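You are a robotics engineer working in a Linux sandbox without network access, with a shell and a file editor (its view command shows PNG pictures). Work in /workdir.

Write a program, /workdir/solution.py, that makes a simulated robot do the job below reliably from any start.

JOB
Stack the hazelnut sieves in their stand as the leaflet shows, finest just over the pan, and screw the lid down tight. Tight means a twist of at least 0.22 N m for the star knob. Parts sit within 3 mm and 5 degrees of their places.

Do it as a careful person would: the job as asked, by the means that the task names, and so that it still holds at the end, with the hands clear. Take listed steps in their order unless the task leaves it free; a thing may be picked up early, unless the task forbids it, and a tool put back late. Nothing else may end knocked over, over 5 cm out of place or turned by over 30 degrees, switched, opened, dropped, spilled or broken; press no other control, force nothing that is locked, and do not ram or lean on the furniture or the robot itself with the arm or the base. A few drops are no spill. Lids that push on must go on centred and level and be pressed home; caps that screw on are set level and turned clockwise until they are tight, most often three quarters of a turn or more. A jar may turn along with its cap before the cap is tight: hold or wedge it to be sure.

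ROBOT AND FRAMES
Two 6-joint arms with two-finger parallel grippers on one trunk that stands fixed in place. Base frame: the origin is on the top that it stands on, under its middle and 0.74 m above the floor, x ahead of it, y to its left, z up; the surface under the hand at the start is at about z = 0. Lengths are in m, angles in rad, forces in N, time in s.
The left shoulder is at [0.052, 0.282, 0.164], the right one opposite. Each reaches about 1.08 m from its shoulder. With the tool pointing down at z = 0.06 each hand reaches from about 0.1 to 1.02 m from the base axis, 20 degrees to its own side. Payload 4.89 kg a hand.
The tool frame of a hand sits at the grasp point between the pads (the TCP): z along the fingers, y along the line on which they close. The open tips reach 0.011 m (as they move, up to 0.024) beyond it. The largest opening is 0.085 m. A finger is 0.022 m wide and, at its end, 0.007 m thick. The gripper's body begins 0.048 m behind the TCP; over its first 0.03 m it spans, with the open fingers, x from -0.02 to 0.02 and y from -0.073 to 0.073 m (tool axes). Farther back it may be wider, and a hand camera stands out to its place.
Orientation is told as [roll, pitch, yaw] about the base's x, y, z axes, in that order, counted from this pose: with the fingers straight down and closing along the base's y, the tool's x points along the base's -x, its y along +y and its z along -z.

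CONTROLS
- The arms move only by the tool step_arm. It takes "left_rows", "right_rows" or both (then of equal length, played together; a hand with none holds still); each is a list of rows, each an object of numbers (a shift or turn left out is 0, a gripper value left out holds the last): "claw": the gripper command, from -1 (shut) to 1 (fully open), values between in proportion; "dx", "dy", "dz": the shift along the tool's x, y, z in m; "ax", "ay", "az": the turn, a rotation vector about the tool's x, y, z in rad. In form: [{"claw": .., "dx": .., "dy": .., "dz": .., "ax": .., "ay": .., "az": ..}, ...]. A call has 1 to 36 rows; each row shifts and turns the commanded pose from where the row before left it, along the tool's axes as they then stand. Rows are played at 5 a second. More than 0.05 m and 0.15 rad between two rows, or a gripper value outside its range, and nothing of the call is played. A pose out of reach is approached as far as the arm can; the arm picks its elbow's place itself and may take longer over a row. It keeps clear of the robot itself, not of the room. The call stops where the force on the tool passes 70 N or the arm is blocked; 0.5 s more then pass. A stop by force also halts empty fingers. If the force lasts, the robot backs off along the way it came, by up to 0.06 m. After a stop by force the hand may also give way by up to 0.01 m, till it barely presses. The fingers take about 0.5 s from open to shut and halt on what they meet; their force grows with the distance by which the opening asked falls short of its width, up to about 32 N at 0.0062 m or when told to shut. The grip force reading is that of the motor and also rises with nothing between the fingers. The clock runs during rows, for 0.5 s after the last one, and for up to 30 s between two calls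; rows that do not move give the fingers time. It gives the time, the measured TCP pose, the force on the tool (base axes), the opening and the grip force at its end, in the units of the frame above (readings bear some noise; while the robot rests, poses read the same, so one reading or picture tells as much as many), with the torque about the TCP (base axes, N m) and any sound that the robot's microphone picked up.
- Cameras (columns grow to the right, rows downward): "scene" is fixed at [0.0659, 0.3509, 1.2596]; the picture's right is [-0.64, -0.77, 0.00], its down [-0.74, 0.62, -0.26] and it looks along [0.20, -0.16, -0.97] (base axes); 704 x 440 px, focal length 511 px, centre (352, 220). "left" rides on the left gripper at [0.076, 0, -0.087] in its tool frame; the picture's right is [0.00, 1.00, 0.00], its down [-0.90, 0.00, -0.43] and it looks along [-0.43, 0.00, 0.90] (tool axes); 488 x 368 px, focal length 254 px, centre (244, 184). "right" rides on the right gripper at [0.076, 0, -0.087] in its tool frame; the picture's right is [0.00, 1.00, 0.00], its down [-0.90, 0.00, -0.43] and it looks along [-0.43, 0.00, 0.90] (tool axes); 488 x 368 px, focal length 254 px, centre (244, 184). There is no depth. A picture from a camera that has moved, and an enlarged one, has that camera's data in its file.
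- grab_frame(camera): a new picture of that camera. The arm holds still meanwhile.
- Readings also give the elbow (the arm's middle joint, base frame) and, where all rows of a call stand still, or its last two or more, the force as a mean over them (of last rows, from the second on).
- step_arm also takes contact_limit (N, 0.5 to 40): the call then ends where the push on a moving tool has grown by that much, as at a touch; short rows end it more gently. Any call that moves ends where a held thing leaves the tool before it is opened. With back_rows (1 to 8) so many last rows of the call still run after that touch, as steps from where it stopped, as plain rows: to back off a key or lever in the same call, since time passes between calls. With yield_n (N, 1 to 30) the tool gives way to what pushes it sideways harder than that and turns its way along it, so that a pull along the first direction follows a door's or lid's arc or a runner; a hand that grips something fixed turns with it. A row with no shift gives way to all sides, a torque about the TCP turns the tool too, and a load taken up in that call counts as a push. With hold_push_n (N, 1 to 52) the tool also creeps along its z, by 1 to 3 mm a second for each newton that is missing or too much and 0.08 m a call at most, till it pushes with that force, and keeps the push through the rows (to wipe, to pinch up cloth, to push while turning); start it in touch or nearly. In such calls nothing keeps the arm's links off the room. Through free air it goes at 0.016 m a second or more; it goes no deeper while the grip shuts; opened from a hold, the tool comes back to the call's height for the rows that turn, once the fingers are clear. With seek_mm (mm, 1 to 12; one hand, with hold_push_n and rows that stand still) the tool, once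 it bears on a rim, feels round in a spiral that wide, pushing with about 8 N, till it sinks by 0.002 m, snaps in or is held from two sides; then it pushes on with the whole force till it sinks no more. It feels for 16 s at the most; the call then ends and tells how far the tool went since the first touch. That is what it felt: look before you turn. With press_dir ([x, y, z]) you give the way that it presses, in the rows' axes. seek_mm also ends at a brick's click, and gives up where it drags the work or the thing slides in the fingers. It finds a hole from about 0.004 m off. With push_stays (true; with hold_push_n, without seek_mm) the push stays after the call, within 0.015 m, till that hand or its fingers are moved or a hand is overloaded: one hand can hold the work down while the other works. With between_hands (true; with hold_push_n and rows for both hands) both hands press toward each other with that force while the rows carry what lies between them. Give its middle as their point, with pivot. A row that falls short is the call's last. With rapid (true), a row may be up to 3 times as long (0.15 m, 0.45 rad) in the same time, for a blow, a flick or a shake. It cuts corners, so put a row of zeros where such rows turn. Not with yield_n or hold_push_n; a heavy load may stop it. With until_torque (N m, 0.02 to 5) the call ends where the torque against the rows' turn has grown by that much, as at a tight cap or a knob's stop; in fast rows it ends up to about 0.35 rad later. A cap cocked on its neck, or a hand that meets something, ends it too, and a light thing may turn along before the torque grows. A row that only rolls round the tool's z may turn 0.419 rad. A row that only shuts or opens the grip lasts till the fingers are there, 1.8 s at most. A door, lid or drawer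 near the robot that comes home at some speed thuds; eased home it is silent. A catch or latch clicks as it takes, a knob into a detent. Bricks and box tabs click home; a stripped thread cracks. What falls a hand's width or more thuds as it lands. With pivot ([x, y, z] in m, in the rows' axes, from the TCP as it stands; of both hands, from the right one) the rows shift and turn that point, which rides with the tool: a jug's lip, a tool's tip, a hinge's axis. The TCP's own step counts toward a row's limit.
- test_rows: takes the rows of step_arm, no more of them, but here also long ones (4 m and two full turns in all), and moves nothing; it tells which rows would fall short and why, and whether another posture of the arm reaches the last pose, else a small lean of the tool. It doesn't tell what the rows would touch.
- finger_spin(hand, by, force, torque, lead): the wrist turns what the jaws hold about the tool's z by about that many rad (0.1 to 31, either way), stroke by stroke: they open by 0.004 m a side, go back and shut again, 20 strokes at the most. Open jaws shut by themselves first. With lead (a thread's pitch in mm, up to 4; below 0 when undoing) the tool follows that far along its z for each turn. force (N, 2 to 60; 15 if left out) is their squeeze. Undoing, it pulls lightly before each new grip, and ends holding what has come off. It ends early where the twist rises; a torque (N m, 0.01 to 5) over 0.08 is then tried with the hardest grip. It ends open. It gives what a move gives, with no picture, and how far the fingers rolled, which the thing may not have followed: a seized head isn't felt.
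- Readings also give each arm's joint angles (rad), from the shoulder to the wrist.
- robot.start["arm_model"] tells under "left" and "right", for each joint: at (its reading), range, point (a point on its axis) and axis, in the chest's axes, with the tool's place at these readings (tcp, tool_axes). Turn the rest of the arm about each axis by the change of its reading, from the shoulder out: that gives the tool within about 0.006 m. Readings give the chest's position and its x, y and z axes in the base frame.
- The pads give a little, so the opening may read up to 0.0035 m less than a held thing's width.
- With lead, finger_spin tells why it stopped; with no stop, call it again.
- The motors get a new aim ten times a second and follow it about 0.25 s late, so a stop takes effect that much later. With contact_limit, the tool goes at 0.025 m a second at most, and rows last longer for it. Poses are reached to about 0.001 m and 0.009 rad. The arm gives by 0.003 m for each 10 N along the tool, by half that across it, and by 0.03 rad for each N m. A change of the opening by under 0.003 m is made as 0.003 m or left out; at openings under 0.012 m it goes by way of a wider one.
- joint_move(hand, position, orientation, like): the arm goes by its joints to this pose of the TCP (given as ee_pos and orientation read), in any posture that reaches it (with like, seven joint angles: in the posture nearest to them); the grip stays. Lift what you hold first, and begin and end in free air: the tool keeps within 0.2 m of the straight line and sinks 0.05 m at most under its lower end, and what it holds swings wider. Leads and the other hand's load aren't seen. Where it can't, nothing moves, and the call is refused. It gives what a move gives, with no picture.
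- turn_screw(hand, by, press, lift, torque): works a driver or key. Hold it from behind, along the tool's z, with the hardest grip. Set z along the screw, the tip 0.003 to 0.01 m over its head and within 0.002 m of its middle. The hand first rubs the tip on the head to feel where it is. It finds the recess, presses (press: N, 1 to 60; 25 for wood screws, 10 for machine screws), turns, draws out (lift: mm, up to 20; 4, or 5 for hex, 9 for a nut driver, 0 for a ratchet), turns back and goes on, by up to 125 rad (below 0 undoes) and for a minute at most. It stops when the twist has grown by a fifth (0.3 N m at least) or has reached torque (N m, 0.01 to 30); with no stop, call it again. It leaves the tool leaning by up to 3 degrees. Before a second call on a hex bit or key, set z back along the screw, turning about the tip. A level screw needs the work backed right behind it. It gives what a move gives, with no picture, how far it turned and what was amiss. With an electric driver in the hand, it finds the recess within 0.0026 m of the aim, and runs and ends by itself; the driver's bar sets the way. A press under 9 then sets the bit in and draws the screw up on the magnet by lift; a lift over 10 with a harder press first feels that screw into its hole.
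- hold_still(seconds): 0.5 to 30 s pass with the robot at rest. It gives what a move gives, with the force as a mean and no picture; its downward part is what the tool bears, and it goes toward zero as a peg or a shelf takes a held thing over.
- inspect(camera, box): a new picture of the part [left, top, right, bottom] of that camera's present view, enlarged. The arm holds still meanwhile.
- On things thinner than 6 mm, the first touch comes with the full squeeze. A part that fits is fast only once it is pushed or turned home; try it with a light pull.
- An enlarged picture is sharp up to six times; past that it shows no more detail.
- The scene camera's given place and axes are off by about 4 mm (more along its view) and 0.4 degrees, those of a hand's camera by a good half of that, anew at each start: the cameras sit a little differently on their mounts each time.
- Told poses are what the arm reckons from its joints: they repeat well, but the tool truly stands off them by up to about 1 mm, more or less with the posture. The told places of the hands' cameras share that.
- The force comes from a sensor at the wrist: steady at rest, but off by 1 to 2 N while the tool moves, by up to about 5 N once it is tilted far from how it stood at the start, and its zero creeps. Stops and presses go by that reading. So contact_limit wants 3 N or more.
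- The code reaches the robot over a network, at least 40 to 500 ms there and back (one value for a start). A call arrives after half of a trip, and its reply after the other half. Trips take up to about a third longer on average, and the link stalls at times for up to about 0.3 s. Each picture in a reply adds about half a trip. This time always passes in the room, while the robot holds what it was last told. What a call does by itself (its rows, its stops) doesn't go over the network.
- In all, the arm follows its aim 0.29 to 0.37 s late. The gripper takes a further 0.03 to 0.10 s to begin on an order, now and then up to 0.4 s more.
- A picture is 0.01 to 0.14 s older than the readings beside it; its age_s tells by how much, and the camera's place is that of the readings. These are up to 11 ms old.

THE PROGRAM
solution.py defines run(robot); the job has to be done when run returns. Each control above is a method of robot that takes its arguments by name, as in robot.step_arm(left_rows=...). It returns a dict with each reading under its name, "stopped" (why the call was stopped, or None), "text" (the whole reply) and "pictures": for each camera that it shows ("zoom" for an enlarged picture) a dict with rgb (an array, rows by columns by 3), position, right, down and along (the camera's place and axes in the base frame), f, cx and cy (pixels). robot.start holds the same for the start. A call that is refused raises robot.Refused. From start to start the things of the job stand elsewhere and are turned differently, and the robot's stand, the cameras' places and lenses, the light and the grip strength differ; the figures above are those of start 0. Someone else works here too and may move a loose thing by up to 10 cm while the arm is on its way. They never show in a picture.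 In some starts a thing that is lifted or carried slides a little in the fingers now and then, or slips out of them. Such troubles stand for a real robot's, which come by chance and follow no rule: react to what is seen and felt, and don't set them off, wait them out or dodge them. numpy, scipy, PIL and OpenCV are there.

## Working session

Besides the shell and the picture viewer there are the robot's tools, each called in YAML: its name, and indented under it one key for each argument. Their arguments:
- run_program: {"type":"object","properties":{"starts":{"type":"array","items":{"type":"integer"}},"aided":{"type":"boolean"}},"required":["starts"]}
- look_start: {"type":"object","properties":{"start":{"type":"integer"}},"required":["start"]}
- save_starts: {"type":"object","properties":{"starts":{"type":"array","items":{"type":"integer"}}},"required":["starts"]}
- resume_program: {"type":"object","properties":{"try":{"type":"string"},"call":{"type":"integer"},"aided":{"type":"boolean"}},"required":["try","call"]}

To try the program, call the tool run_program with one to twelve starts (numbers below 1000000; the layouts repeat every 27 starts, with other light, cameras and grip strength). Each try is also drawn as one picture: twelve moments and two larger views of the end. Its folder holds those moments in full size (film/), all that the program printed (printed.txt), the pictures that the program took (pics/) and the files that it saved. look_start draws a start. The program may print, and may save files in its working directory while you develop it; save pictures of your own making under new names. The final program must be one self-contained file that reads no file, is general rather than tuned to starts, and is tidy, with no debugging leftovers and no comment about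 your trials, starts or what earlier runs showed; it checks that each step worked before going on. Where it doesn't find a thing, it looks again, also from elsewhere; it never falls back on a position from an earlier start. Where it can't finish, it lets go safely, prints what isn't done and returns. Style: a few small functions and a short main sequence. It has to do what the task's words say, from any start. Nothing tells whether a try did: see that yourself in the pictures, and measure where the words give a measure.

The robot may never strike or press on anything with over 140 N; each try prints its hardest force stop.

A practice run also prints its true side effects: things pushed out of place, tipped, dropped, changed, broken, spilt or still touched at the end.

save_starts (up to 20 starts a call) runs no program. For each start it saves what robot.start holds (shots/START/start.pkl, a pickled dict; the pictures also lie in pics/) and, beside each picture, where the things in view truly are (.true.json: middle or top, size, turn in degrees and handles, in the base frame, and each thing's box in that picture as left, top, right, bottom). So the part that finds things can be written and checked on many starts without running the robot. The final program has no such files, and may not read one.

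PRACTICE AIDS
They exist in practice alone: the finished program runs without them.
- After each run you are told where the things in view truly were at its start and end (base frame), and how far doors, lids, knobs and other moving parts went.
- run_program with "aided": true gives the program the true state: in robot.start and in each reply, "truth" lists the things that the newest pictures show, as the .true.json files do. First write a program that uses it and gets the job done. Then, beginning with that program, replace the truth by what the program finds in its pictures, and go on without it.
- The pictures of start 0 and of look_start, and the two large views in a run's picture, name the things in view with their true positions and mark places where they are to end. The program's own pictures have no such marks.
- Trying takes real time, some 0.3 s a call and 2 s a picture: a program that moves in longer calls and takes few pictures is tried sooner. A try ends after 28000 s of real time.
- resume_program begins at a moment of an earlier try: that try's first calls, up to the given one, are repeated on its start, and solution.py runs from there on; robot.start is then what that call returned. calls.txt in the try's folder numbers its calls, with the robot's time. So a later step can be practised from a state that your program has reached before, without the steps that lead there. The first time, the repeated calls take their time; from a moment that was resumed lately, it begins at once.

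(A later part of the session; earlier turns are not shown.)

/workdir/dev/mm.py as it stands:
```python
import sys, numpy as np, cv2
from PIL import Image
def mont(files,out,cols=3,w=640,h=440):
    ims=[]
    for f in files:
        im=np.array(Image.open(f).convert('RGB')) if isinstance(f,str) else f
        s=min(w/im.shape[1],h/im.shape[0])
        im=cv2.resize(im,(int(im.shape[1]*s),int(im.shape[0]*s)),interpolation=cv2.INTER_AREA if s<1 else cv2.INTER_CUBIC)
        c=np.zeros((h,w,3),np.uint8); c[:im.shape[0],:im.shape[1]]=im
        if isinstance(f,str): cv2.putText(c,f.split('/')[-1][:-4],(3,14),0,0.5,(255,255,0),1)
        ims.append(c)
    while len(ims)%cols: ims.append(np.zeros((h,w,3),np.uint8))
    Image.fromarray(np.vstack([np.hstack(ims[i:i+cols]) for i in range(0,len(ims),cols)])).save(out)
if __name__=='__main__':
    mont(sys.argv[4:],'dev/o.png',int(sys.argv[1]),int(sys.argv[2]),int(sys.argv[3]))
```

```bash
cd /workdir; cat runs/007*/printed.txt | sed 's/  */ /g' | cut -d']' -f1-4
```

```text
rnd [ 0.3829 -0.0871 0.3062] err mm [-0.9 -0.1 0.2] mrad [0. 0. 1.] [0.508, -0.11, 0.0, 1.778, 1.669, 1.571, 0.482
back [ 0.38 -0.1 0.3 ] err mm [-0.3 0.3 0.2] mrad [2. 0. 2.] [0.485, -0.136, 0.0, 1.815, 1.681, 1.569, 0.483
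rnd [ 0.3754 -0.0912 0.2963] err mm [-0.2 -0.3 -0.3] mrad [-2. 2. 1.] [0.508, -0.126, 0.0, 1.819, 1.691, 1.573, 0.272
back [ 0.38 -0.1 0.3 ] err mm [0.3 0.4 0.2] mrad [ 0. 0. -2.] [0.485, -0.134, 0.0, 1.815, 1.681, 1.571, 0.487
rnd [ 0.4078 -0.107 0.3175] err mm [-0.1 0.4 -0.2] mrad [ 0. 2. -1.] [0.443, -0.099, 0.0, 1.74, 1.639, 1.569, 0.428
back [ 0.38 -0.1 0.3 ] err mm [-0.1 -0.4 0.4] mrad [-2. 0. 2.] [0.485, -0.136, 0.0, 1.815, 1.679, 1.573, 0.483
rnd [ 0.3841 -0.0745 0.2743] err mm [-0.1 0.3 0.1] mrad [-5. 3. 2.] [0.532, -0.07, 0.0, 1.822, 1.747, 1.573, 0.778
back [ 0.38 -0.1 0.3 ] err mm [-0.1 0.4 -0.1] mrad [2. 0. 2.] [0.485, -0.136, 0.0, 1.817, 1.681, 1.569, 0.483
rnd [ 0.3512 -0.08 0.3167] err mm [ 0.1 -0.5 -0.3] mrad [-2. 0. 1.] [0.559, -0.152, 0.0, 1.787, 1.635, 1.573, 0.337
back [ 0.38 -0.1 0.3 ] err mm [-0.1 -0.1 0.1] mrad [2. 2. 4.] [0.483, -0.136, 0.0, 1.817, 1.679, 1.569, 0.48
rnd [ 0.4087 -0.0821 0.2977] err mm [-0.1 0.6 -0.1] mrad [ 0. 2. -4.] [0.49, -0.051, 0.0, 1.745, 1.693, 1.571, 0.326
back [ 0.38 -0.1 0.3 ] err mm [ 0.1 0. -0.1] mrad [2. 0. 2.] [0.483, -0.136, 0.0, 1.817, 1.682, 1.569, 0.482
rnd [ 0.3571 -0.0916 0.2786] err mm [-0.1 0.2 -0.4] mrad [-2. 1. 2.] [0.529, -0.15, 0.0, 1.885, 1.731, 1.571, 0.26
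back [ 0.38 -0.1 0.3 ] err mm [ 0.2 0. -0.1] mrad [2. 0. 0.] [0.485, -0.136, 0.0, 1.817, 1.681, 1.569, 0.483
rnd [ 0.3813 -0.1051 0.2859] err mm [-0.6 -0.3 0.1] mrad [ 2. 2. -3.] [0.471, -0.14, 0.0, 1.855, 1.716, 1.569, 0.309
back [ 0.38 -0.1 0.3 ] err mm [-0.3 0.1 -0.1] mrad [0. 2. 0.] [0.485, -0.136, 0.0, 1.817, 1.681, 1.571, 0.485
ax0 [ 0.3803 -0.1 0.3 ] err mm [-0.6 0.2 -0.1] mrad [0. 2. 0.] [0.485, -0.136, 0.0, 1.817, 1.681, 1.569, 0.483
ax0 [ 0.3806 -0.1 0.3 ] err mm [ 0.1 0.3 -0.1] mrad [0. 2. 0.] [0.483, -0.133, 0.0, 1.815, 1.681, 1.569, 0.483
ax0 [ 0.3809 -0.1 0.3 ] err mm [-0.2 0.3 -0.1] mrad [0. 2. 0.] [0.483, -0.134, 0.0, 1.815, 1.681, 1.569, 0.483
ax0 [ 0.3812 -0.1 0.3 ] err mm [-0.5 0.3 -0.1] mrad [0. 2. 0.] [0.483, -0.133, 0.0, 1.815, 1.681, 1.569, 0.483
ax0 [ 0.3815 -0.1 0.3 ] err mm [-0.8 0.3 -0.1] mrad [0. 2. 0.] [0.483, -0.134, 0.0, 1.815, 1.681, 1.569, 0.483
ax0 [ 0.3818 -0.1 0.3 ] err mm [-0.1 0.4 -0.3] mrad [0. 2. 0.] [0.483, -0.131, 0.0, 1.813, 1.681, 1.569, 0.482
ax0 [ 0.3821 -0.1 0.3 ] err mm [-0.4 0.4 -0.3] mrad [0. 2. 0.] [0.483, -0.131, 0.0, 1.813, 1.681, 1.569, 0.482
ax0 [ 0.3818 -0.1 0.3 ] err mm [-0.1 0.4 -0.3] mrad [0. 2. 0.] [0.483, -0.131, 0.0, 1.813, 1.681, 1.569, 0.482
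ax0 [ 0.3815 -0.1 0.3 ] err mm [ 0.2 0.4 -0.3] mrad [0. 2. 0.] [0.483, -0.131, 0.0, 1.813, 1.681, 1.569, 0.482
ax0 [ 0.3812 -0.1 0.3 ] err mm [-0.5 0.2 -0.2] mrad [0. 2. 0.] [0.483, -0.134, 0.0, 1.815, 1.681, 1.569, 0.483
ax0 [ 0.3809 -0.1 0.3 ] err mm [-0.2 0.2 -0.3] mrad [0. 2. 0.] [0.483, -0.133, 0.0, 1.815, 1.681, 1.569, 0.483
ax0 [ 0.3806 -0.1 0.3 ] err mm [ 0.1 0.2 -0.3] mrad [0. 2. 0.] [0.483, -0.133, 0.0, 1.815, 1.681, 1.569, 0.483
ax0 [ 0.3803 -0.1 0.3 ] err mm [ 0.4 0.2 -0.3] mrad [0. 2. 0.] [0.483, -0.133, 0.0, 1.815, 1.681, 1.569, 0.483
ax0 [ 0.38 -0.1 0.3 ] err mm [-0.3 0.1 -0.3] mrad [0. 2. 0.] [0.485, -0.136, 0.0, 1.817, 1.681, 1.569, 0.483
ax0 [ 0.3797 -0.1 0.3 ] err mm [ 0. 0.1 -0.3] mrad [0. 2. 0.] [0.485, -0.136, 0.0, 1.817, 1.681, 1.569, 0.483
ax0 [ 0.3794 -0.1 0.3 ] err mm [ 0.3 0.1 -0.3] mrad [0. 2. 0.] [0.485, -0.136, 0.0, 1.817, 1.681, 1.569, 0.483
ax0 [ 0.3791 -0.1 0.3 ] err mm [-0.3 0.1 -0.4] mrad [0. 2. 0.] [0.485, -0.138, 0.0, 1.819, 1.681, 1.569, 0.485
 [ 0.38 -0.1 0.3 ] err mm [-0.3 0.1 -0.4] mrad [0. 2. 0.] [0.485, -0.136, 0.0, 1.817, 1.681, 1.569, 0.483
ax1 [ 0.38 -0.0997 0.3 ] err mm [-0.3 -0.2 -0.4] mrad [0. 2. 0.] [0.485, -0.136, 0.0, 1.817, 1.681, 1.569, 0.483
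ax1 [ 0.38 -0.0994 0.3 ] err mm [-0.3 -0.5 -0.4] mrad [0. 2. 0.] [0.485, -0.136, 0.0, 1.817, 1.681, 1.569, 0.483
ax1 [ 0.38 -0.0991 0.3 ] err mm [-0.4 0.2 -0.5] mrad [0. 2. 0.] [0.487, -0.134, 0.0, 1.815, 1.681, 1.569, 0.487
ax1 [ 0.38 -0.0988 0.3 ] err mm [-0.5 -0.1 -0.4] mrad [0. 2. 0.] [0.487, -0.134, 0.0, 1.815, 1.681, 1.569, 0.487
ax1 [ 0.38 -0.0985 0.3 ] err mm [-0.5 -0.4 -0.4] mrad [0. 2. 0.] [0.487, -0.134, 0.0, 1.815, 1.681, 1.569, 0.487
ax1 [ 0.38 -0.0982 0.3 ] err mm [-0.5 -0.7 -0.5] mrad [0. 2. 0.] [0.487, -0.134, 0.0, 1.815, 1.681, 1.569, 0.487
ax1 [ 0.38 -0.0979 0.3 ] err mm [-0.4 0. -0.5] mrad [0. 2. 0.] [0.489, -0.133, 0.0, 1.815, 1.681, 1.569, 0.489
ax1 [ 0.38 -0.0982 0.3 ] err mm [-0.4 0.3 -0.5] mrad [0. 2. 0.] [0.489, -0.133, 0.0, 1.815, 1.681, 1.569, 0.489
ax1 [ 0.38 -0.0985 0.3 ] err mm [-0.4 0.6 -0.5] mrad [0. 2. 0.] [0.489, -0.133, 0.0, 1.815, 1.681, 1.569, 0.489
ax1 [ 0.38 -0.0988 0.3 ] err mm [-0.5 -0.1 -0.6] mrad [0. 2. 0.] [0.487, -0.134, 0.0, 1.815, 1.681, 1.569, 0.487
ax1 [ 0.38 -0.0991 0.3 ] err mm [-0.5 0.2 -0.6] mrad [0. 2. 0.] [0.487, -0.134, 0.0, 1.815, 1.681, 1.569, 0.487
ax1 [ 0.38 -0.0994 0.3 ] err mm [-0.5 0.5 -0.6] mrad [0. 2. 0.] [0.487, -0.134, 0.0, 1.815, 1.681, 1.569, 0.487
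ax1 [ 0.38 -0.0997 0.3 ] err mm [-0.2 -0.4 -0.4] mrad [0. 2. 0.] [0.485, -0.136, 0.0, 1.817, 1.681, 1.569, 0.483
ax1 [ 0.38 -0.1 0.3 ] err mm [-0.2 -0.1 -0.4] mrad [0. 2. 0.] [0.485, -0.136, 0.0, 1.817, 1.681, 1.569, 0.483
ax1 [ 0.38 -0.1003 0.3 ] err mm [-0.2 0.2 -0.4] mrad [0. 2. 0.] [0.485, -0.136, 0.0, 1.817, 1.681, 1.569, 0.483
ax1 [ 0.38 -0.1006 0.3 ] err mm [-0.3 -0.1 0.2] mrad [0. 2. 0.] [0.483, -0.136, 0.0, 1.817, 1.679, 1.569, 0.482
ax1 [ 0.38 -0.1009 0.3 ] err mm [-0.3 0.3 0.1] mrad [0. 2. 0.] [0.483, -0.136, 0.0, 1.817, 1.679, 1.569, 0.483
 [ 0.38 -0.1 0.3 ] err mm [-0.3 -0.6 0.1] mrad [0. 2. 0.] [0.483, -0.136, 0.0, 1.817, 1.679, 1.569, 0.483
ax2 [ 0.38 -0.1 0.3003] err mm [-0.3 -0.6 -0.2] mrad [0. 2. 0.] [0.483, -0.136, 0.0, 1.817, 1.679, 1.569, 0.483
ax2 [ 0.38 -0.1 0.3006] err mm [-0.3 -0.6 -0.5] mrad [0. 2. 0.] [0.483, -0.136, 0.0, 1.817, 1.679, 1.569, 0.483
ax2 [ 0.38 -0.1 0.3009] err mm [-0.3 -0.5 0.4] mrad [0. 2. 0.] [0.483, -0.136, 0.0, 1.815, 1.677, 1.569, 0.483
ax2 [ 0.38 -0.1 0.3012] err mm [-0.2 -0.5 0.1] mrad [0. 2. 0.] [0.483, -0.136, 0.0, 1.815, 1.677, 1.569, 0.483
ax2 [ 0.38 -0.1 0.3015] err mm [-0.2 -0.5 -0.2] mrad [0. 2. 0.] [0.483, -0.136, 0.0, 1.815, 1.677, 1.569, 0.483
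ax2 [ 0.38 -0.1 0.3018] err mm [ 0. -0.4 0.5] mrad [0. 2. 0.] [0.483, -0.138, 0.0, 1.812, 1.674, 1.569, 0.483
ax2 [ 0.38 -0.1 0.3021] err mm [ 0. -0.4 0.2] mrad [0. 2. 0.] [0.483, -0.136, 0.0, 1.812, 1.674, 1.569, 0.483
ax2 [ 0.38 -0.1 0.3018] err mm [ 0. -0.4 0.5] mrad [0. 2. 0.] [0.483, -0.136, 0.0, 1.812, 1.674, 1.569, 0.483
ax2 [ 0.38 -0.1 0.3015] err mm [ 0. -0.4 0.8] mrad [0. 2. 0.] [0.483, -0.136, 0.0, 1.812, 1.674, 1.569, 0.483
ax2 [ 0.38 -0.1 0.3012] err mm [-0.3 -0.4 -0.3] mrad [0. 2. 0.] [0.483, -0.136, 0.0, 1.815, 1.677, 1.569, 0.483
ax2 [ 0.38 -0.1 0.3009] err mm [-0.4 -0.4 0. ] mrad [0. 2. 0.] [0.483, -0.136, 0.0, 1.815, 1.677, 1.569, 0.483
ax2 [ 0.38 -0.1 0.3006] err mm [-0.4 -0.4 0.3] mrad [0. 2. 0.] [0.483, -0.136, 0.0, 1.815, 1.677, 1.569, 0.483
ax2 [ 0.38 -0.1 0.3003] err mm [-0.1 -0.5 -0.3] mrad [0. 2. 0.] [0.483, -0.136, 0.0, 1.817, 1.679, 1.569, 0.483
ax2 [ 0.38 -0.1 0.3 ] err mm [-0.2 -0.5 0. ] mrad [0. 2. 0.] [0.483, -0.136, 0.0, 1.817, 1.679, 1.569, 0.483
ax2 [ 0.38 -0.1 0.2997] err mm [-0.2 -0.5 0.3] mrad [0. 2. 0.] [0.483, -0.136, 0.0, 1.817, 1.679, 1.569, 0.483
ax2 [ 0.38 -0.1 0.2994] err mm [-0.2 -0.5 0.6] mrad [0. 2. 0.] [0.483, -0.136, 0.0, 1.817, 1.679, 1.569, 0.483
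ax2 [ 0.38 -0.1 0.2991] err mm [-0.2 -0.4 0. ] mrad [0. 2. 0.] [0.483, -0.136, 0.0, 1.819, 1.682, 1.569, 0.483
 [ 0.38 -0.1 0.3 ] err mm [-0.3 -0.4 0. ] mrad [0. 2. 0.] [0.483, -0.136, 0.0, 1.817, 1.681, 1.569, 0.483
yaw [ 0.38 -0.1 0.3 ] err mm [-0.2 -0.4 0. ] mrad [ 0. 2. -2.] [0.483, -0.136, 0.0, 1.817, 1.681, 1.569, 0.483
yaw [ 0.38 -0.1 0.3 ] err mm [-0.2 -0.4 0. ] mrad [ 0. 2. -4.] [0.483, -0.136, 0.0, 1.817, 1.681, 1.569, 0.483
yaw [ 0.38 -0.1 0.3 ] err mm [-0.3 -0.3 0. ] mrad [0. 2. 3.] [0.483, -0.136, 0.0, 1.817, 1.681, 1.569, 0.475
yaw [ 0.38 -0.1 0.3 ] err mm [-0.2 -0.4 0. ] mrad [0. 2. 1.] [0.483, -0.136, 0.0, 1.817, 1.681, 1.569, 0.475
yaw [ 0.38 -0.1 0.3 ] err mm [-0.2 -0.4 0. ] mrad [ 0. 2. -1.] [0.483, -0.136, 0.0, 1.817, 1.681, 1.569, 0.475
yaw [ 0.38 -0.1 0.3 ] err mm [-0.2 -0.4 0. ] mrad [ 0. 2. -3.] [0.483, -0.136, 0.0, 1.817, 1.681, 1.569, 0.475
yaw [ 0.38 -0.1 0.3 ] err mm [-0.2 -0.4 0. ] mrad [ 0. 2. -5.] [0.483, -0.136, 0.0, 1.817, 1.681, 1.569, 0.475
yaw [ 0.38 -0.1 0.3 ] err mm [-0.2 -0.4 0. ] mrad [ 0. 2. -3.] [0.483, -0.136, 0.0, 1.817, 1.681, 1.569, 0.475
yaw [ 0.38 -0.1 0.3 ] err mm [-0.2 -0.4 0. ] mrad [ 0. 2. -1.] [0.483, -0.136, 0.0, 1.817, 1.681, 1.569, 0.475
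yaw [ 0.38 -0.1 0.3 ] err mm [-0.2 -0.4 0. ] mrad [0. 2. 1.] [0.483, -0.136, 0.0, 1.817, 1.681, 1.569, 0.475
yaw [ 0.38 -0.1 0.3 ] err mm [-0.2 -0.4 0. ] mrad [0. 2. 3.] [0.483, -0.136, 0.0, 1.817, 1.681, 1.569, 0.475
yaw [ 0.38 -0.1 0.3 ] err mm [-0.2 -0.4 0. ] mrad [0. 2. 5.] [0.483, -0.136, 0.0, 1.817, 1.681, 1.569, 0.475
yaw [ 0.38 -0.1 0.3 ] err mm [-0.2 -0.4 -0.1] mrad [ 0. 2. -2.] [0.483, -0.136, 0.0, 1.817, 1.681, 1.569, 0.483
yaw [ 0.38 -0.1 0.3 ] err mm [-0.2 -0.4 0. ] mrad [0. 2. 0.] [0.483, -0.136, 0.0, 1.817, 1.681, 1.569, 0.483
yaw [ 0.38 -0.1 0.3 ] err mm [-0.2 -0.4 0. ] mrad [0. 2. 2.] [0.483, -0.136, 0.0, 1.817, 1.681, 1.569, 0.483
yaw [ 0.38 -0.1 0.3 ] err mm [-0.2 -0.4 0. ] mrad [0. 2. 4.] [0.483, -0.136, 0.0, 1.817, 1.681, 1.569, 0.483
yaw [ 0.38 -0.1 0.3 ] err mm [-0.2 -0.3 -0.1] mrad [ 0. 2. -1.] [0.483, -0.136, 0.0, 1.817, 1.681, 1.569, 0.49
 [ 0.38 -0.1 0.3 ] err mm [-0.2 -0.3 -0.1] mrad [0. 1. 0.] [0.483, -0.136, 0.0, 1.817, 1.681, 1.569, 0.483
down [ 0.38 -0.1 0.298] err mm [-0.2 -0.4 -0.4] mrad [0. 1. 0.] [0.483, -0.136, 0.0, 1.822, 1.686, 1.569, 0.483
down [ 0.38 -0.1 0.296] err mm [-0.2 -0.5 -0.2] mrad [0. 1. 0.] [0.483, -0.136, 0.0, 1.826, 1.689, 1.569, 0.483
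down [ 0.38 -0.1 0.294] err mm [-0.4 -0.5 0. ] mrad [0. 1. 0.] [0.483, -0.134, 0.0, 1.831, 1.695, 1.569, 0.483
down [ 0.38 -0.1 0.292] err mm [-0.4 -0.3 0. ] mrad [0. 1. 0.] [0.483, -0.134, 0.0, 1.836, 1.7, 1.569, 0.483
down [ 0.38 -0.1 0.29] err mm [-0.2 -0.4 0. ] mrad [0. 1. 0.] [0.483, -0.133, 0.0, 1.84, 1.707, 1.569, 0.483
down [ 0.38 -0.1 0.288] err mm [-0.2 -0.5 -0.3] mrad [0. 1. 0.] [0.483, -0.133, 0.0, 1.845, 1.712, 1.569, 0.483
down [ 0.38 -0.1 0.286] err mm [-0.3 -0.5 -0.3] mrad [0. 1. 0.] [0.483, -0.133, 0.0, 1.85, 1.717, 1.569, 0.483
down [ 0.38 -0.1 0.284] err mm [-0.4 -0.3 -0.2] mrad [0. 1. 0.] [0.483, -0.131, 0.0, 1.854, 1.723, 1.569, 0.483
down [ 0.38 -0.1 0.282] err mm [-0.3 -0.5 0.2] mrad [0. 1. 0.] [0.483, -0.131, 0.0, 1.857, 1.726, 1.569, 0.483
down [ 0.38 -0.1 0.28] err mm [-0.3 -0.2 0.1] mrad [0. 1. 0.] [0.483, -0.129, 0.0, 1.862, 1.731, 1.569, 0.483
down [ 0.38 -0.1 0.278] err mm [-0.3 -0.5 0. ] mrad [0. 1. 0.] [0.483, -0.129, 0.0, 1.868, 1.738, 1.569, 0.483
```

```bash
cd /workdir; cat > dev/x1.py <<'E'
import numpy as np, pickle
from scipy.spatial.transform import Rotation as Rot
R0=np.diag([-1.,1,-1])
def rmat(rpy): return Rot.from_euler('xyz',rpy).as_matrix()@R0
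class Arm:
    def __init__(s,robot,h):
        s.r=robot; s.h=h; s.last=robot.start; s.c=s.meas()
    def meas(s):
        m=np.r_[s.last[s.h+'_ee_pos'],s.last[s.h+'_orientation']]
        if hasattr(s,'c'): m[5]+=2*np.pi*np.round((s.c[5]-m[5])/2/np.pi)
        return m
    def rows(s,a,b,step=0.045):
        n=int(max(1,np.ceil(np.linalg.norm(b[:3]-a[:3])/step),np.ceil(np.linalg.norm(b[3:]-a[3:])/0.14)))
        P=np.linspace(a,b,n+1);out=[]
        for p,q in zip(P,P[1:]):
            R=rmat(p[3:]); v=np.r_[R.T@(q[:3]-p[:3]),Rot.from_matrix(R.T@rmat(q[3:])).as_rotvec()]
            out.append(dict(zip(('dx','dy','dz','ax','ay','az'),map(float,v))))
        return out
    def go(s,x=None,y=None,z=None,yaw=None,step=0.045,claw=None,tilt=(0,0),**kw):
        b=s.c.copy();b[3:5]=tilt
        for i,v in zip((0,1,2,5),(x,y,z,yaw)):
            if v is not None: b[i]=v
        rows=s.rows(s.c,b,step)
        if claw is not None: rows[0]['claw']=claw
        for i in range(0,len(rows),36):
            s.last=s.r.step_arm(**{s.h+'_rows':rows[i:i+36]},**kw)
            if s.last['stopped']: break
        m=s.meas()
        if s.last['stopped']:
            d=(b-s.c)[:3]; s.c=s.c+(b-s.c)*((m-s.c)[:3]@d)/(d@d+1e-12)
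        elif kw: s.c=b
        else: s.c=b+0.3*(m-b)
        s.show('go %s'%np.round(b[[0,1,2,5]],4))
        return s.last
    def show(s,m=''):
        l=s.last;h=s.h
        print(h[0],m,'|t',l['time'],l[h+'_ee_pos'],l[h+'_orientation'],'F',l.get(h+'_mean force') or l[h+'_contact_force'],'T',l[h+'_ft_torque'],'op',l[h+'_opening'],l[h+'_gripper_force'],(l['stopped'] or '')[:200])
        std=('left_','right_','time','chest','left j','right j')
        for line in l['text'].split('\n'):
            if not line.startswith(std) and not line.startswith('stopped'): print('    >>',line)
    def claw(s,c,n=1):
        s.last=s.r.step_arm(**{s.h+'_rows':[{'claw':c}]*n}); s.show('claw %s'%c)
    def still(s):
        s.last=s.r.hold_still(seconds=0.5); s.show('still')
    def pic(s,box=None,cam=None):
        cam=cam or s.h
        r=s.r.grab_frame(camera=cam) if box is None else s.r.inspect(camera=cam,box=[int(b) for b in box])
        s.truth=r.get('truth')
        return list(r['pictures'].values())[0]
    def zoom(s,c,P,half,cam=None):
        u,v=proj(c,P);H,W=c['rgb'].shape[:2]
        return s.pic([max(0,u-half*W/H),max(0,v-half),min(W,u+half*W/H),min(H,v+half)],cam)
    def tell(s,name):
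        s.pic(cam='scene')
        for t in s.truth:
            if name in t['name']: print('   TRUTH',t)
def proj(c,P):
    d=np.asarray(P,float)-c['position']
    return np.stack([c['cx']+c['f']*(d@c['right'])/(d@c['along']),c['cy']+c['f']*(d@c['down'])/(d@c['along'])],-1)
E
cat dev/x1.py > solution.py; cat >> solution.py <<'E'
def run(robot):
    L,R=Arm(robot,'left'),Arm(robot,'right')
    T={t['name']:t for t in robot.start['truth']}
    S=np.array([0.3797,-0.0290])
    park={L:(0.4,0.58,0.42,0),R:(0.42,-0.45,0.42,0)}
    L.go(*park[L])
    for k,(n,a,yaw) in enumerate([('sieve pan',R,np.pi/2),('red sieve',R,np.pi/2),('yellow sieve',L,-np.pi/2),('green sieve',L,-np.pi/2),('blue sieve',L,-np.pi/2)]):
        o=R if a is L else L
        if np.linalg.norm(o.c[:2]-park[o][:2])>0.02: o.go(*park[o])
        c=np.array(T[n]['centre'][:2]); g=c+[-0.0585,0]
        if n[0]=='g': g=c+[0.0585,0]
        a.go(*g,0.3,yaw,claw=-0.3); a.go(z=0.1); a.pic(); a.go(z=0.04,contact_limit=5); a.claw(-1); a.go(z=0.3); a.still(); a.pic()
        g2=S+(g-c)
        a.go(*g2); a.go(z=0.03+0.04+k*0.032+0.025); a.go(z=0.05+k*0.03,contact_limit=5); a.still(); a.pic()
        a.claw(-0.5); a.go(z=0.3); a.pic(); a.tell(n)
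    L.go(*park[L]); R.go(*park[R]);
    c=T['sieve lid']['centre']; yaw=np.radians(T['sieve lid']['yaw']+90)
    L.go(c[0],c[1],0.3,yaw,claw=0.2); L.go(z=0.08); L.pic(); L.go(z=0.044,contact_limit=5); L.pic(); L.claw(-1); L.pic(); L.go(z=0.3); L.still(); L.tell('lid')
    L.go(S[0],S[1],0.29,0.0); L.go(z=0.262); c=L.pic()
    for sg in (1,-1): L.zoom(c,[S[0],S[1]+sg*0.078,0.23],40)
    L.pic([300,100,460,290],'scene')
E
```

```text
(no output)
```

run_program:
  starts: [1]
  aided: true

```text
start 1: the program ran to its end; ended at 154 s after 105 calls; force stops 0; side effects: sv lid is still touched; picture: runs/008_start1/film.png
truly, at the start (base frame, m): sieve pan middle [0.386, -0.251, 0.02], turned 176.0 degrees; red sieve middle [0.587, -0.186, 0.02], turned -32.0 degrees; yellow sieve middle [0.476, 0.435, 0.02], turned 87.0 degrees; green sieve middle [0.124, -0.149, 0.02], turned -24.0 degrees; blue sieve middle [0.275, 0.253, 0.02], turned 127.0 degrees; sieve lid middle [0.468, 0.205, 0.019], turned -86.0 degrees; star knob middle [0.35, -0.477, 0.01], turned 150.0 degrees; star knob middle [0.219, -0.006, 0.01], turned 22.0 degrees; leaflet middle [0.7, 0.217, 0.133], turned -93.0 degrees
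truly, at the end (base frame, m): sieve pan middle [0.518, -0.004, 0.02], turned -134.0 degrees; red sieve middle [0.563, -0.185, 0.02], turned -30.0 degrees; yellow sieve middle [0.374, -0.017, 0.051], turned 35.0 degrees; green sieve middle [0.376, -0.017, 0.089], turned 9.0 degrees; blue sieve middle [0.346, -0.002, 0.117], turned 59.0 degrees; sieve lid middle [0.379, -0.029, 0.237], turned -90.0 degrees; star knob middle [0.35, -0.477, 0.01], turned 150.0 degrees; star knob middle [0.219, -0.006, 0.01], turned 22.0 degrees; leaflet middle [0.7, 0.217, 0.133], turned -93.0 degrees
 -1.572] F [-0.2, -0.3, -1.7] T [0.03, 0.07, -0.01] op 0.0035 39.3 
l go [ 0.3213 -0.0291  0.223  -1.5718] |t 123.7 [0.3221, -0.0288, 0.2267] [0.0, 0.002, -1.573] F [0.1, -0.4, -1.0] T [0.05, 0.1, 0.0] op 0.0035 39.5 
l go [ 0.3216 -0.029   0.17   -1.5721] |t 126.8 [0.3217, -0.0288, 0.173] [0.002, 0.002, -1.573] F [-0.2, -0.3, -1.0] T [0.03, 0.06, 0.01] op 0.0035 39.3 
l still |t 128.0 [0.3216, -0.0288, 0.173] [0.002, 0.002, -1.573] F [-0.21, -0.21, -0.94] T [0.02, 0.09, 0.0] op 0.0035 39.1 
l claw -0.5 |t 129.6 [0.3217, -0.0287, 0.1732] [0.002, 0.002, -1.571] F [-0.02, 0.01, 0.19] T [0.06, 0.01, 0.02] op 0.0208 0.2 
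l go [ 0.3216 -0.029   0.3    -1.5721] |t 131.0 [0.322, -0.029, 0.3026] [0.002, 0.0, -1.573] F [-0.5, -0.1, -0.5] T [0.0, -0.06, 0.0] op 0.0208 0.1 
   TRUTH {'name': 'blue sieve', 'centre': [0.373, -0.017, 0.127], 'size': [0.121, 0.121, 0.04], 'yaw': 124.0, 'tilt': 36, 'foot_top_z': [0.063, 0.191]}
l go [0.4  0.58 0.42 0.  ] |t 135.3 [0.3983, 0.5803, 0.4223] [0.0, -0.002, 0.003] F [-0.4, -0.3, 0.1] T [0.06, -0.05, 0.0] op 0.0208 0.0 
r go [ 0.42 -0.45  0.42  0.  ] |t 136.4 [0.4203, -0.4501, 0.4199] [0.0, -0.002, 0.001] F [-0.1, 0.1, 0.2] T [-0.02, -0.05, 0.01] op 0.0208 0.0 
l go [0.468  0.205  0.3    0.0698] |t 139.1 [0.4676, 0.2054, 0.3021] [0.007, 0.004, 0.068] F [-0.3, -0.2, 0.0] T [0.02, -0.03, 0.01] op 0.0508 0.1 
l go [0.4679 0.2051 0.08   0.0693] |t 141.0 [0.4679, 0.2054, 0.0813] [0.003, 0.004, 0.077] F [-0.2, -0.5, 0.2] T [0.06, -0.02, 0.02] op 0.0508 0.1 
l go [0.4679 0.2052 0.044  0.0716] |t 143.6 [0.468, 0.2054, 0.0447] [0.003, 0.002, 0.077] F [-0.3, -0.2, 0.1] T [0.01, -0.03, 0.01] op 0.0508 0.0 
l claw -1 |t 145.4 [0.4679, 0.2055, 0.0449] [-0.004, 0.0, 0.077] F [-0.43, -0.1, 0.71] T [0.22, -0.03, 0.03] op 0.0248 43.3 
l go [0.4679 0.2052 0.3    0.0716] |t 147.8 [0.4681, 0.2057, 0.3006] [-0.002, 0.0, 0.077] F [-0.1, 0.1, -2.8] T [-0.03, -0.02, -0.01] op 0.0248 42.6 
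l still |t 149.0 [0.468, 0.2057, 0.3011] [-0.002, 0.0, 0.077] F [0.0, -0.05, -2.76] T [0.0, 0.0, -0.01] op 0.0248 42.7 
   TRUTH {'name': 'sieve lid', 'centre': [0.467, 0.206, 0.275], 'size': [0.184, 0.12, 0.038], 'yaw': -86.0, 'tilt': 0, 'foot_top_z': [0.256, 0.294]}
l go [ 0.3797 -0.029   0.29    0.    ] |t 151.4 [0.3791, -0.0288, 0.2908] [-0.002, -0.004, 0.004] F [0.1, 0.2, -2.7] T [-0.05, 0.03, 0.0] op 0.0248 43.3 
l go [ 0.3795 -0.0289  0.262   0.0012] |t 152.5 [0.379, -0.0287, 0.2621] [-0.002, -0.004, 0.004] F [0.0, 0.0, -1.7] T [0.0, 0.0, 0.01] op 0.0248 42.8
```

```bash
cd /workdir; grep -v -e '^. go \[.* 0.3 ' runs/008*/printed.txt | sed 's/  */ /g' | cut -c1-190; python3 dev/mm.py 5 390 294 $(ls runs/008_start1/pics/*.png | grep -v scene | tail -n +3); tail -1 runs/008*/calls.txt
```

```text
l go [0.4 0.58 0.42 0. ] |t 2.8 [0.4002, 0.58, 0.4198] [-0.005, 0.0, 0.0] F [-0.1, -0.1, 0.1] T [0.03, -0.01, 0.0] op 0.0853 0.1 
r go [ 0.3275 -0.251 0.1 1.5697] |t 8.0 [0.3269, -0.2511, 0.0999] [0.0, 0.003, 1.567] F [0.1, 0.5, 0.4] T [-0.08, 0.0, 0.01] op 0.0292 0.0 
r go [ 0.3273 -0.251 0.04 1.5689] |t 11.6 [0.327, -0.251, 0.0404] [0.002, -0.005, 1.567] F [-0.2, 0.0, 0.6] T [-0.01, -0.07, 0.0] op 0.0292 0.1 
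r claw -1 |t 12.9 [0.3269, -0.251, 0.0405] [0.0, -0.005, 1.569] F [0.01, 0.42, 0.68] T [-0.14, -0.07, 0.02] op 0.0043 40.2 
r still |t 16.2 [0.3277, -0.251, 0.2999] [0.005, -0.005, 1.567] F [0.28, 0.26, -1.95] T [-0.04, 0.09, 0.0] op 0.0043 40.6 
r go [ 0.3212 -0.029 0.2999 1.5683] |t 18.4 [0.3204, -0.0298, 0.2996] [0.0, -0.002, 1.569] F [0.3, 0.1, -1.7] T [-0.02, 0.09, 0.02] op 0.0043 39.8 
r go [ 0.321 -0.0292 0.095 1.5685] |t 20.2 [0.3206, -0.0297, 0.0954] [0.0, -0.003, 1.568] F [0.3, 0.4, -1.4] T [-0.07, 0.1, 0.02] op 0.0043 40.2 
r go [ 0.3209 -0.0294 0.05 1.5684] |t 22.4 [0.321, -0.0292, 0.0704] [-0.004, -0.004, 1.569] F [0.7, -0.2, 1.3] T [-0.12, 0.01, 0.04] op 0.0043 40.3 stopped in row 2 (right hand): the force o
r still |t 23.6 [0.3209, -0.0292, 0.0704] [-0.006, -0.004, 1.569] F [2.38, 0.42, -1.22] T [0.02, -0.08, 0.04] op 0.0043 39.9 
r claw -0.5 |t 25.6 [0.321, -0.0292, 0.0703] [-0.002, -0.004, 1.569] F [0.1, -0.18, 0.35] T [0.01, -0.01, 0.03] op 0.0208 0.2 
 TRUTH {'name': 'sieve pan', 'centre': [0.379, -0.03, 0.05], 'size': [0.121, 0.121, 0.04], 'yaw': 175.0, 'tilt': 0, 'foot_top_z': [0.03, 0.07]}
r go [ 0.5285 -0.1859 0.1 1.5703] |t 32.3 [0.5292, -0.1857, 0.1009] [0.0, 0.002, 1.569] F [0.2, 0.3, 0.3] T [-0.04, 0.01, 0.02] op 0.03 0.1 
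r go [ 0.5287 -0.1859 0.04 1.5699] |t 35.9 [0.5286, -0.1852, 0.0403] [0.0, 0.002, 1.569] F [0.0, 0.3, 0.0] T [-0.04, -0.02, 0.02] op 0.03 0.1 
r claw -1 |t 37.1 [0.5286, -0.1852, 0.0404] [0.002, 0.002, 1.578] F [-0.12, 0.39, 0.44] T [-0.03, -0.02, 0.02] op 0.0032 37.9 
 >> heard: thud
r still |t 40.6 [0.5284, -0.1851, 0.3002] [0.0, 0.002, 1.578] F [-0.09, -0.16, -0.4] T [0.04, -0.03, 0.01] op 0.0 34.9 
r go [ 0.3212 -0.029 0.3004 1.5699] |t 43.0 [0.3195, -0.0298, 0.2993] [-0.004, 0.003, 1.576] F [0.0, 0.0, -0.1] T [0.02, -0.03, 0.01] op 0.0 34.5 
r go [ 0.3207 -0.0292 0.127 1.5717] |t 44.7 [0.3195, -0.0306, 0.1266] [0.002, 0.004, 1.578] F [0.1, -0.2, 0.4] T [0.05, -0.02, 0.03] op 0.0 35.1 
r go [ 0.3203 -0.0296 0.08 1.5736] |t 47.2 [0.3198, -0.0304, 0.0938] [0.0, 0.002, 1.578] F [0.1, 0.5, 1.2] T [-0.04, -0.09, 0.01] op 0.0 34.7 stopped in row 2 (right hand): the force on the 
r still |t 48.4 [0.3197, -0.0304, 0.0938] [0.0, 0.002, 1.578] F [0.06, 0.55, 0.47] T [-0.06, -0.07, 0.02] op 0.0 34.4 
r claw -0.5 |t 50.0 [0.3197, -0.0304, 0.0937] [0.0, 0.002, 1.578] F [-0.23, 0.28, 0.12] T [-0.05, -0.06, 0.01] op 0.0208 0.1 
 TRUTH {'name': 'red sieve', 'centre': [0.563, -0.185, 0.02], 'size': [0.121, 0.121, 0.04], 'yaw': -30.0, 'tilt': 0, 'foot_top_z': [0.0, 0.04]}
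r go [ 0.42 -0.45 0.42 0. ] |t 55.8 [0.4204, -0.4506, 0.4202] [-0.002, -0.002, 0.0] F [0.0, -0.1, -0.1] T [-0.02, -0.03, 0.01] op 0.0208 0.1 
l go [ 0.4173 0.4351 0.1 -1.5718] |t 61.0 [0.417, 0.4345, 0.0996] [-0.002, 0.002, -1.574] F [0.2, -0.3, -0.2] T [0.04, 0.04, 0.0] op 0.0297 0.0 
l go [ 0.4172 0.4349 0.04 -1.5724] |t 64.5 [0.4169, 0.4348, 0.0398] [0.0, 0.004, -1.573] F [0.1, -0.2, 0.2] T [0.01, 0.02, 0.01] op 0.0297 0.1 
l claw -1 |t 65.8 [0.4176, 0.4349, 0.04] [0.0, -0.004, -1.573] F [-0.2, -0.25, 0.46] T [0.03, 0.03, -0.01] op 0.0049 40.3 
l still |t 69.1 [0.4166, 0.4352, 0.2994] [-0.002, -0.002, -1.573] F [0.0, -0.49, -1.63] T [0.06, 0.09, -0.01] op 0.0049 40.9 
l go [ 0.3212 -0.029 0.2998 -1.5726] |t 72.7 [0.3218, -0.029, 0.2999] [0.003, 0.0, -1.572] F [-0.2, -0.4, -1.4] T [0.05, 0.06, -0.01] op 0.0049 40.4 
l go [ 0.3214 -0.029 0.159 -1.5724] |t 74.3 [0.3227, -0.0287, 0.1588] [0.003, 0.0, -1.572] F [-0.2, -0.6, -1.0] T [0.07, 0.07, 0.01] op 0.0043 40.4 
l go [ 0.3218 -0.0289 0.11 -1.5723] |t 77.2 [0.3226, -0.029, 0.1101] [0.003, 0.0, -1.572] F [-0.1, -0.1, -1.0] T [0.0, 0.08, 0.0] op 0.0043 40.3 
l still |t 78.4 [0.3226, -0.0291, 0.1101] [0.003, 0.0, -1.572] F [-0.14, -0.19, -1.0] T [0.03, 0.08, 0.01] op 0.0043 40.0 
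l claw -0.5 |t 80.7 [0.3225, -0.029, 0.1103] [0.004, -0.003, -1.571] F [-0.76, 0.34, -0.46] T [0.05, 0.01, 0.0] op 0.0208 0.1 
 TRUTH {'name': 'yellow sieve', 'centre': [0.374, -0.018, 0.05], 'size': [0.121, 0.121, 0.04], 'yaw': 35.0, 'tilt': 4, 'foot_top_z': [0.025, 0.075]}
l go [ 0.1827 -0.149 0.1 -1.5709] |t 86.9 [0.1838, -0.1487, 0.1] [-0.004, 0.002, -1.571] F [-0.3, -0.5, 0.4] T [0.04, -0.03, 0.0] op 0.03 0.1 
l go [ 0.1831 -0.1489 0.04 -1.5709] |t 90.5 [0.1837, -0.1488, 0.0397] [-0.002, 0.002, -1.571] F [0.1, -0.2, 0.5] T [0.02, 0.03, 0.0] op 0.03 0.0 
l claw -1 |t 92.0 [0.1837, -0.1487, 0.0396] [-0.002, 0.0, -1.573] F [-0.16, -0.13, 0.65] T [-0.01, -0.05, 0.02] op 0.0049 40.7 
 >> the right upper arm leant on something, up to 6 N
l still |t 95.3 [0.1826, -0.1485, 0.2999] [0.003, -0.003, -1.572] F [-0.33, -0.29, -1.58] T [0.01, -0.14, -0.01] op 0.0051 40.8 
l go [ 0.4382 -0.0289 0.191 -1.5715] |t 99.4 [0.4389, -0.0286, 0.191] [0.002, 0.0, -1.571] F [-0.1, -0.3, -1.0] T [0.04, -0.09, -0.01] op 0.0051 40.0 
l go [ 0.4384 -0.0288 0.14 -1.5713] |t 102.3 [0.4385, -0.0293, 0.1398] [0.004, 0.0, -1.571] F [-0.2, -0.3, -1.1] T [0.02, -0.1, 0.01] op 0.0051 40.7 
l still |t 103.5 [0.4384, -0.0293, 0.1398] [0.004, 0.0, -1.571] F [-0.12, -0.28, -0.96] T [0.04, -0.07, 0.02] op 0.0051 40.2 
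l claw -0.5 |t 105.1 [0.4385, -0.0293, 0.1398] [0.004, 0.0, -1.571] F [-0.16, -0.21, 0.31] T [-0.01, 0.01, 0.01] op 0.0208 0.1 
 TRUTH {'name': 'green sieve', 'centre': [0.373, -0.019, 0.087], 'size': [0.121, 0.121, 0.04], 'yaw': -32.0, 'tilt': 20, 'foot_top_z': [0.04, 0.135]}
l go [ 0.2164 0.2528 0.1 -1.5709] |t 111.8 [0.2153, 0.2524, 0.1004] [-0.005, 0.0, -1.573] F [0.3, 0.0, 0.0] T [-0.01, 0.05, 0.01] op 0.03 0.0 
l go [ 0.2161 0.2527 0.04 -1.5715] |t 115.1 [0.2155, 0.2524, 0.0494] [-0.002, 0.0, -1.572] F [0.1, -0.3, 0.7] T [0.03, 0.02, 0.01] op 0.03 0.1 
 >> left hand out of reach, approached as far as the arm can: row 2 (row 2: the arm would meet the robot's body; short by 0.009 m and 0.0 rad)
l claw -1 |t 116.6 [0.2154, 0.2525, 0.0494] [-0.003, 0.0, -1.572] F [-0.03, -0.36, 1.04] T [0.15, -0.02, 0.01] op 0.0035 38.6 
l still |t 119.8 [0.2156, 0.2524, 0.3089] [-0.005, 0.0, -1.572] F [-0.06, -0.16, -1.58] T [0.02, 0.08, -0.01] op 0.0035 39.2 
l go [ 0.3212 -0.029 0.3027 -1.5717] |t 122.4 [0.3217, -0.0292, 0.3074] [-0.005, 0.0, -1.572] F [-0.2, -0.3, -1.7] T [0.03, 0.07, -0.01] op 0.0035 39.3 
l go [ 0.3213 -0.0291 0.223 -1.5718] |t 123.7 [0.3221, -0.0288, 0.2267] [0.0, 0.002, -1.573] F [0.1, -0.4, -1.0] T [0.05, 0.1, 0.0] op 0.0035 39.5 
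l go [ 0.3216 -0.029 0.17 -1.5721] |t 126.8 [0.3217, -0.0288, 0.173] [0.002, 0.002, -1.573] F [-0.2, -0.3, -1.0] T [0.03, 0.06, 0.01] op 0.0035 39.3 
l still |t 128.0 [0.3216, -0.0288, 0.173] [0.002, 0.002, -1.573] F [-0.21, -0.21, -0.94] T [0.02, 0.09, 0.0] op 0.0035 39.1 
l claw -0.5 |t 129.6 [0.3217, -0.0287, 0.1732] [0.002, 0.002, -1.571] F [-0.02, 0.01, 0.19] T [0.06, 0.01, 0.02] op 0.0208 0.2 
 TRUTH {'name': 'blue sieve', 'centre': [0.373, -0.017, 0.127], 'size': [0.121, 0.121, 0.04], 'yaw': 124.0, 'tilt': 36, 'foot_top_z': [0.063, 0.191]}
l go [0.4 0.58 0.42 0. ] |t 135.3 [0.3983, 0.5803, 0.4223] [0.0, -0.002, 0.003] F [-0.4, -0.3, 0.1] T [0.06, -0.05, 0.0] op 0.0208 0.0 
r go [ 0.42 -0.45 0.42 0. ] |t 136.4 [0.4203, -0.4501, 0.4199] [0.0, -0.002, 0.001] F [-0.1, 0.1, 0.2] T [-0.02, -0.05, 0.01] op 0.0208 0.0 
l go [0.4679 0.2051 0.08 0.0693] |t 141.0 [0.4679, 0.2054, 0.0813] [0.003, 0.004, 0.077] F [-0.2, -0.5, 0.2] T [0.06, -0.02, 0.02] op 0.0508 0.1 
l go [0.4679 0.2052 0.044 0.0716] |t 143.6 [0.468, 0.2054, 0.0447] [0.003, 0.002, 0.077] F [-0.3, -0.2, 0.1] T [0.01, -0.03, 0.01] op 0.0508 0.0 
l claw -1 |t 145.4 [0.4679, 0.2055, 0.0449] [-0.004, 0.0, 0.077] F [-0.43, -0.1, 0.71] T [0.22, -0.03, 0.03] op 0.0248 43.3 
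l still |t 149.0 [0.468, 0.2057, 0.3011] [-0.002, 0.0, 0.077] F [0.0, -0.05, -2.76] T [0.0, 0.0, -0.01] op 0.0248 42.7 
 TRUTH {'name': 'sieve lid', 'centre': [0.467, 0.206, 0.275], 'size': [0.184, 0.12, 0.038], 'yaw': -86.0, 'tilt': 0, 'foot_top_z': [0.256, 0.294]}
l go [ 0.3797 -0.029 0.29 0. ] |t 151.4 [0.3791, -0.0288, 0.2908] [-0.002, -0.004, 0.004] F [0.1, 0.2, -2.7] T [-0.05, 0.03, 0.0] op 0.0248 43.3 
l go [ 0.3795 -0.0289 0.262 0.0012] |t 152.5 [0.379, -0.0287, 0.2621] [-0.002, -0.004, 0.004] F [0.0, 0.0, -1.7] T [0.0, 0.0, 0.01] op 0.0248 42.8 
105 153.5 s inspect
```

View /workdir/dev/o.png

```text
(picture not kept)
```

```bash
cd /workdir; ls runs runs/008_start1/film; ls runs/008_start1/pics/*scene.png; python3 dev/mm.py 3 640 400 $(ls runs/008_start1/pics/*scene.png | head -4 | tail -3) runs/008_start1/film/0[2-7]*
```

```text
runs:
002_start1
004_start1
005_start1
006_start1
007_start1
008_start1

runs/008_start1/film:
00_0s.png
01_12s.png
02_28s.png
03_43s.png
04_52s.png
05_73s.png
06_83s.png
07_104s.png
08_115s.png
09_130s.png
10_148s.png
11_154s.png
runs/008_start1/pics/000_scene.png
runs/008_start1/pics/022_scene.png
runs/008_start1/pics/042_scene.png
runs/008_start1/pics/064_scene.png
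runs/008_start1/pics/084_scene.png
runs/008_start1/pics/104_scene.png
runs/008_start1/pics/118_scene.png
```

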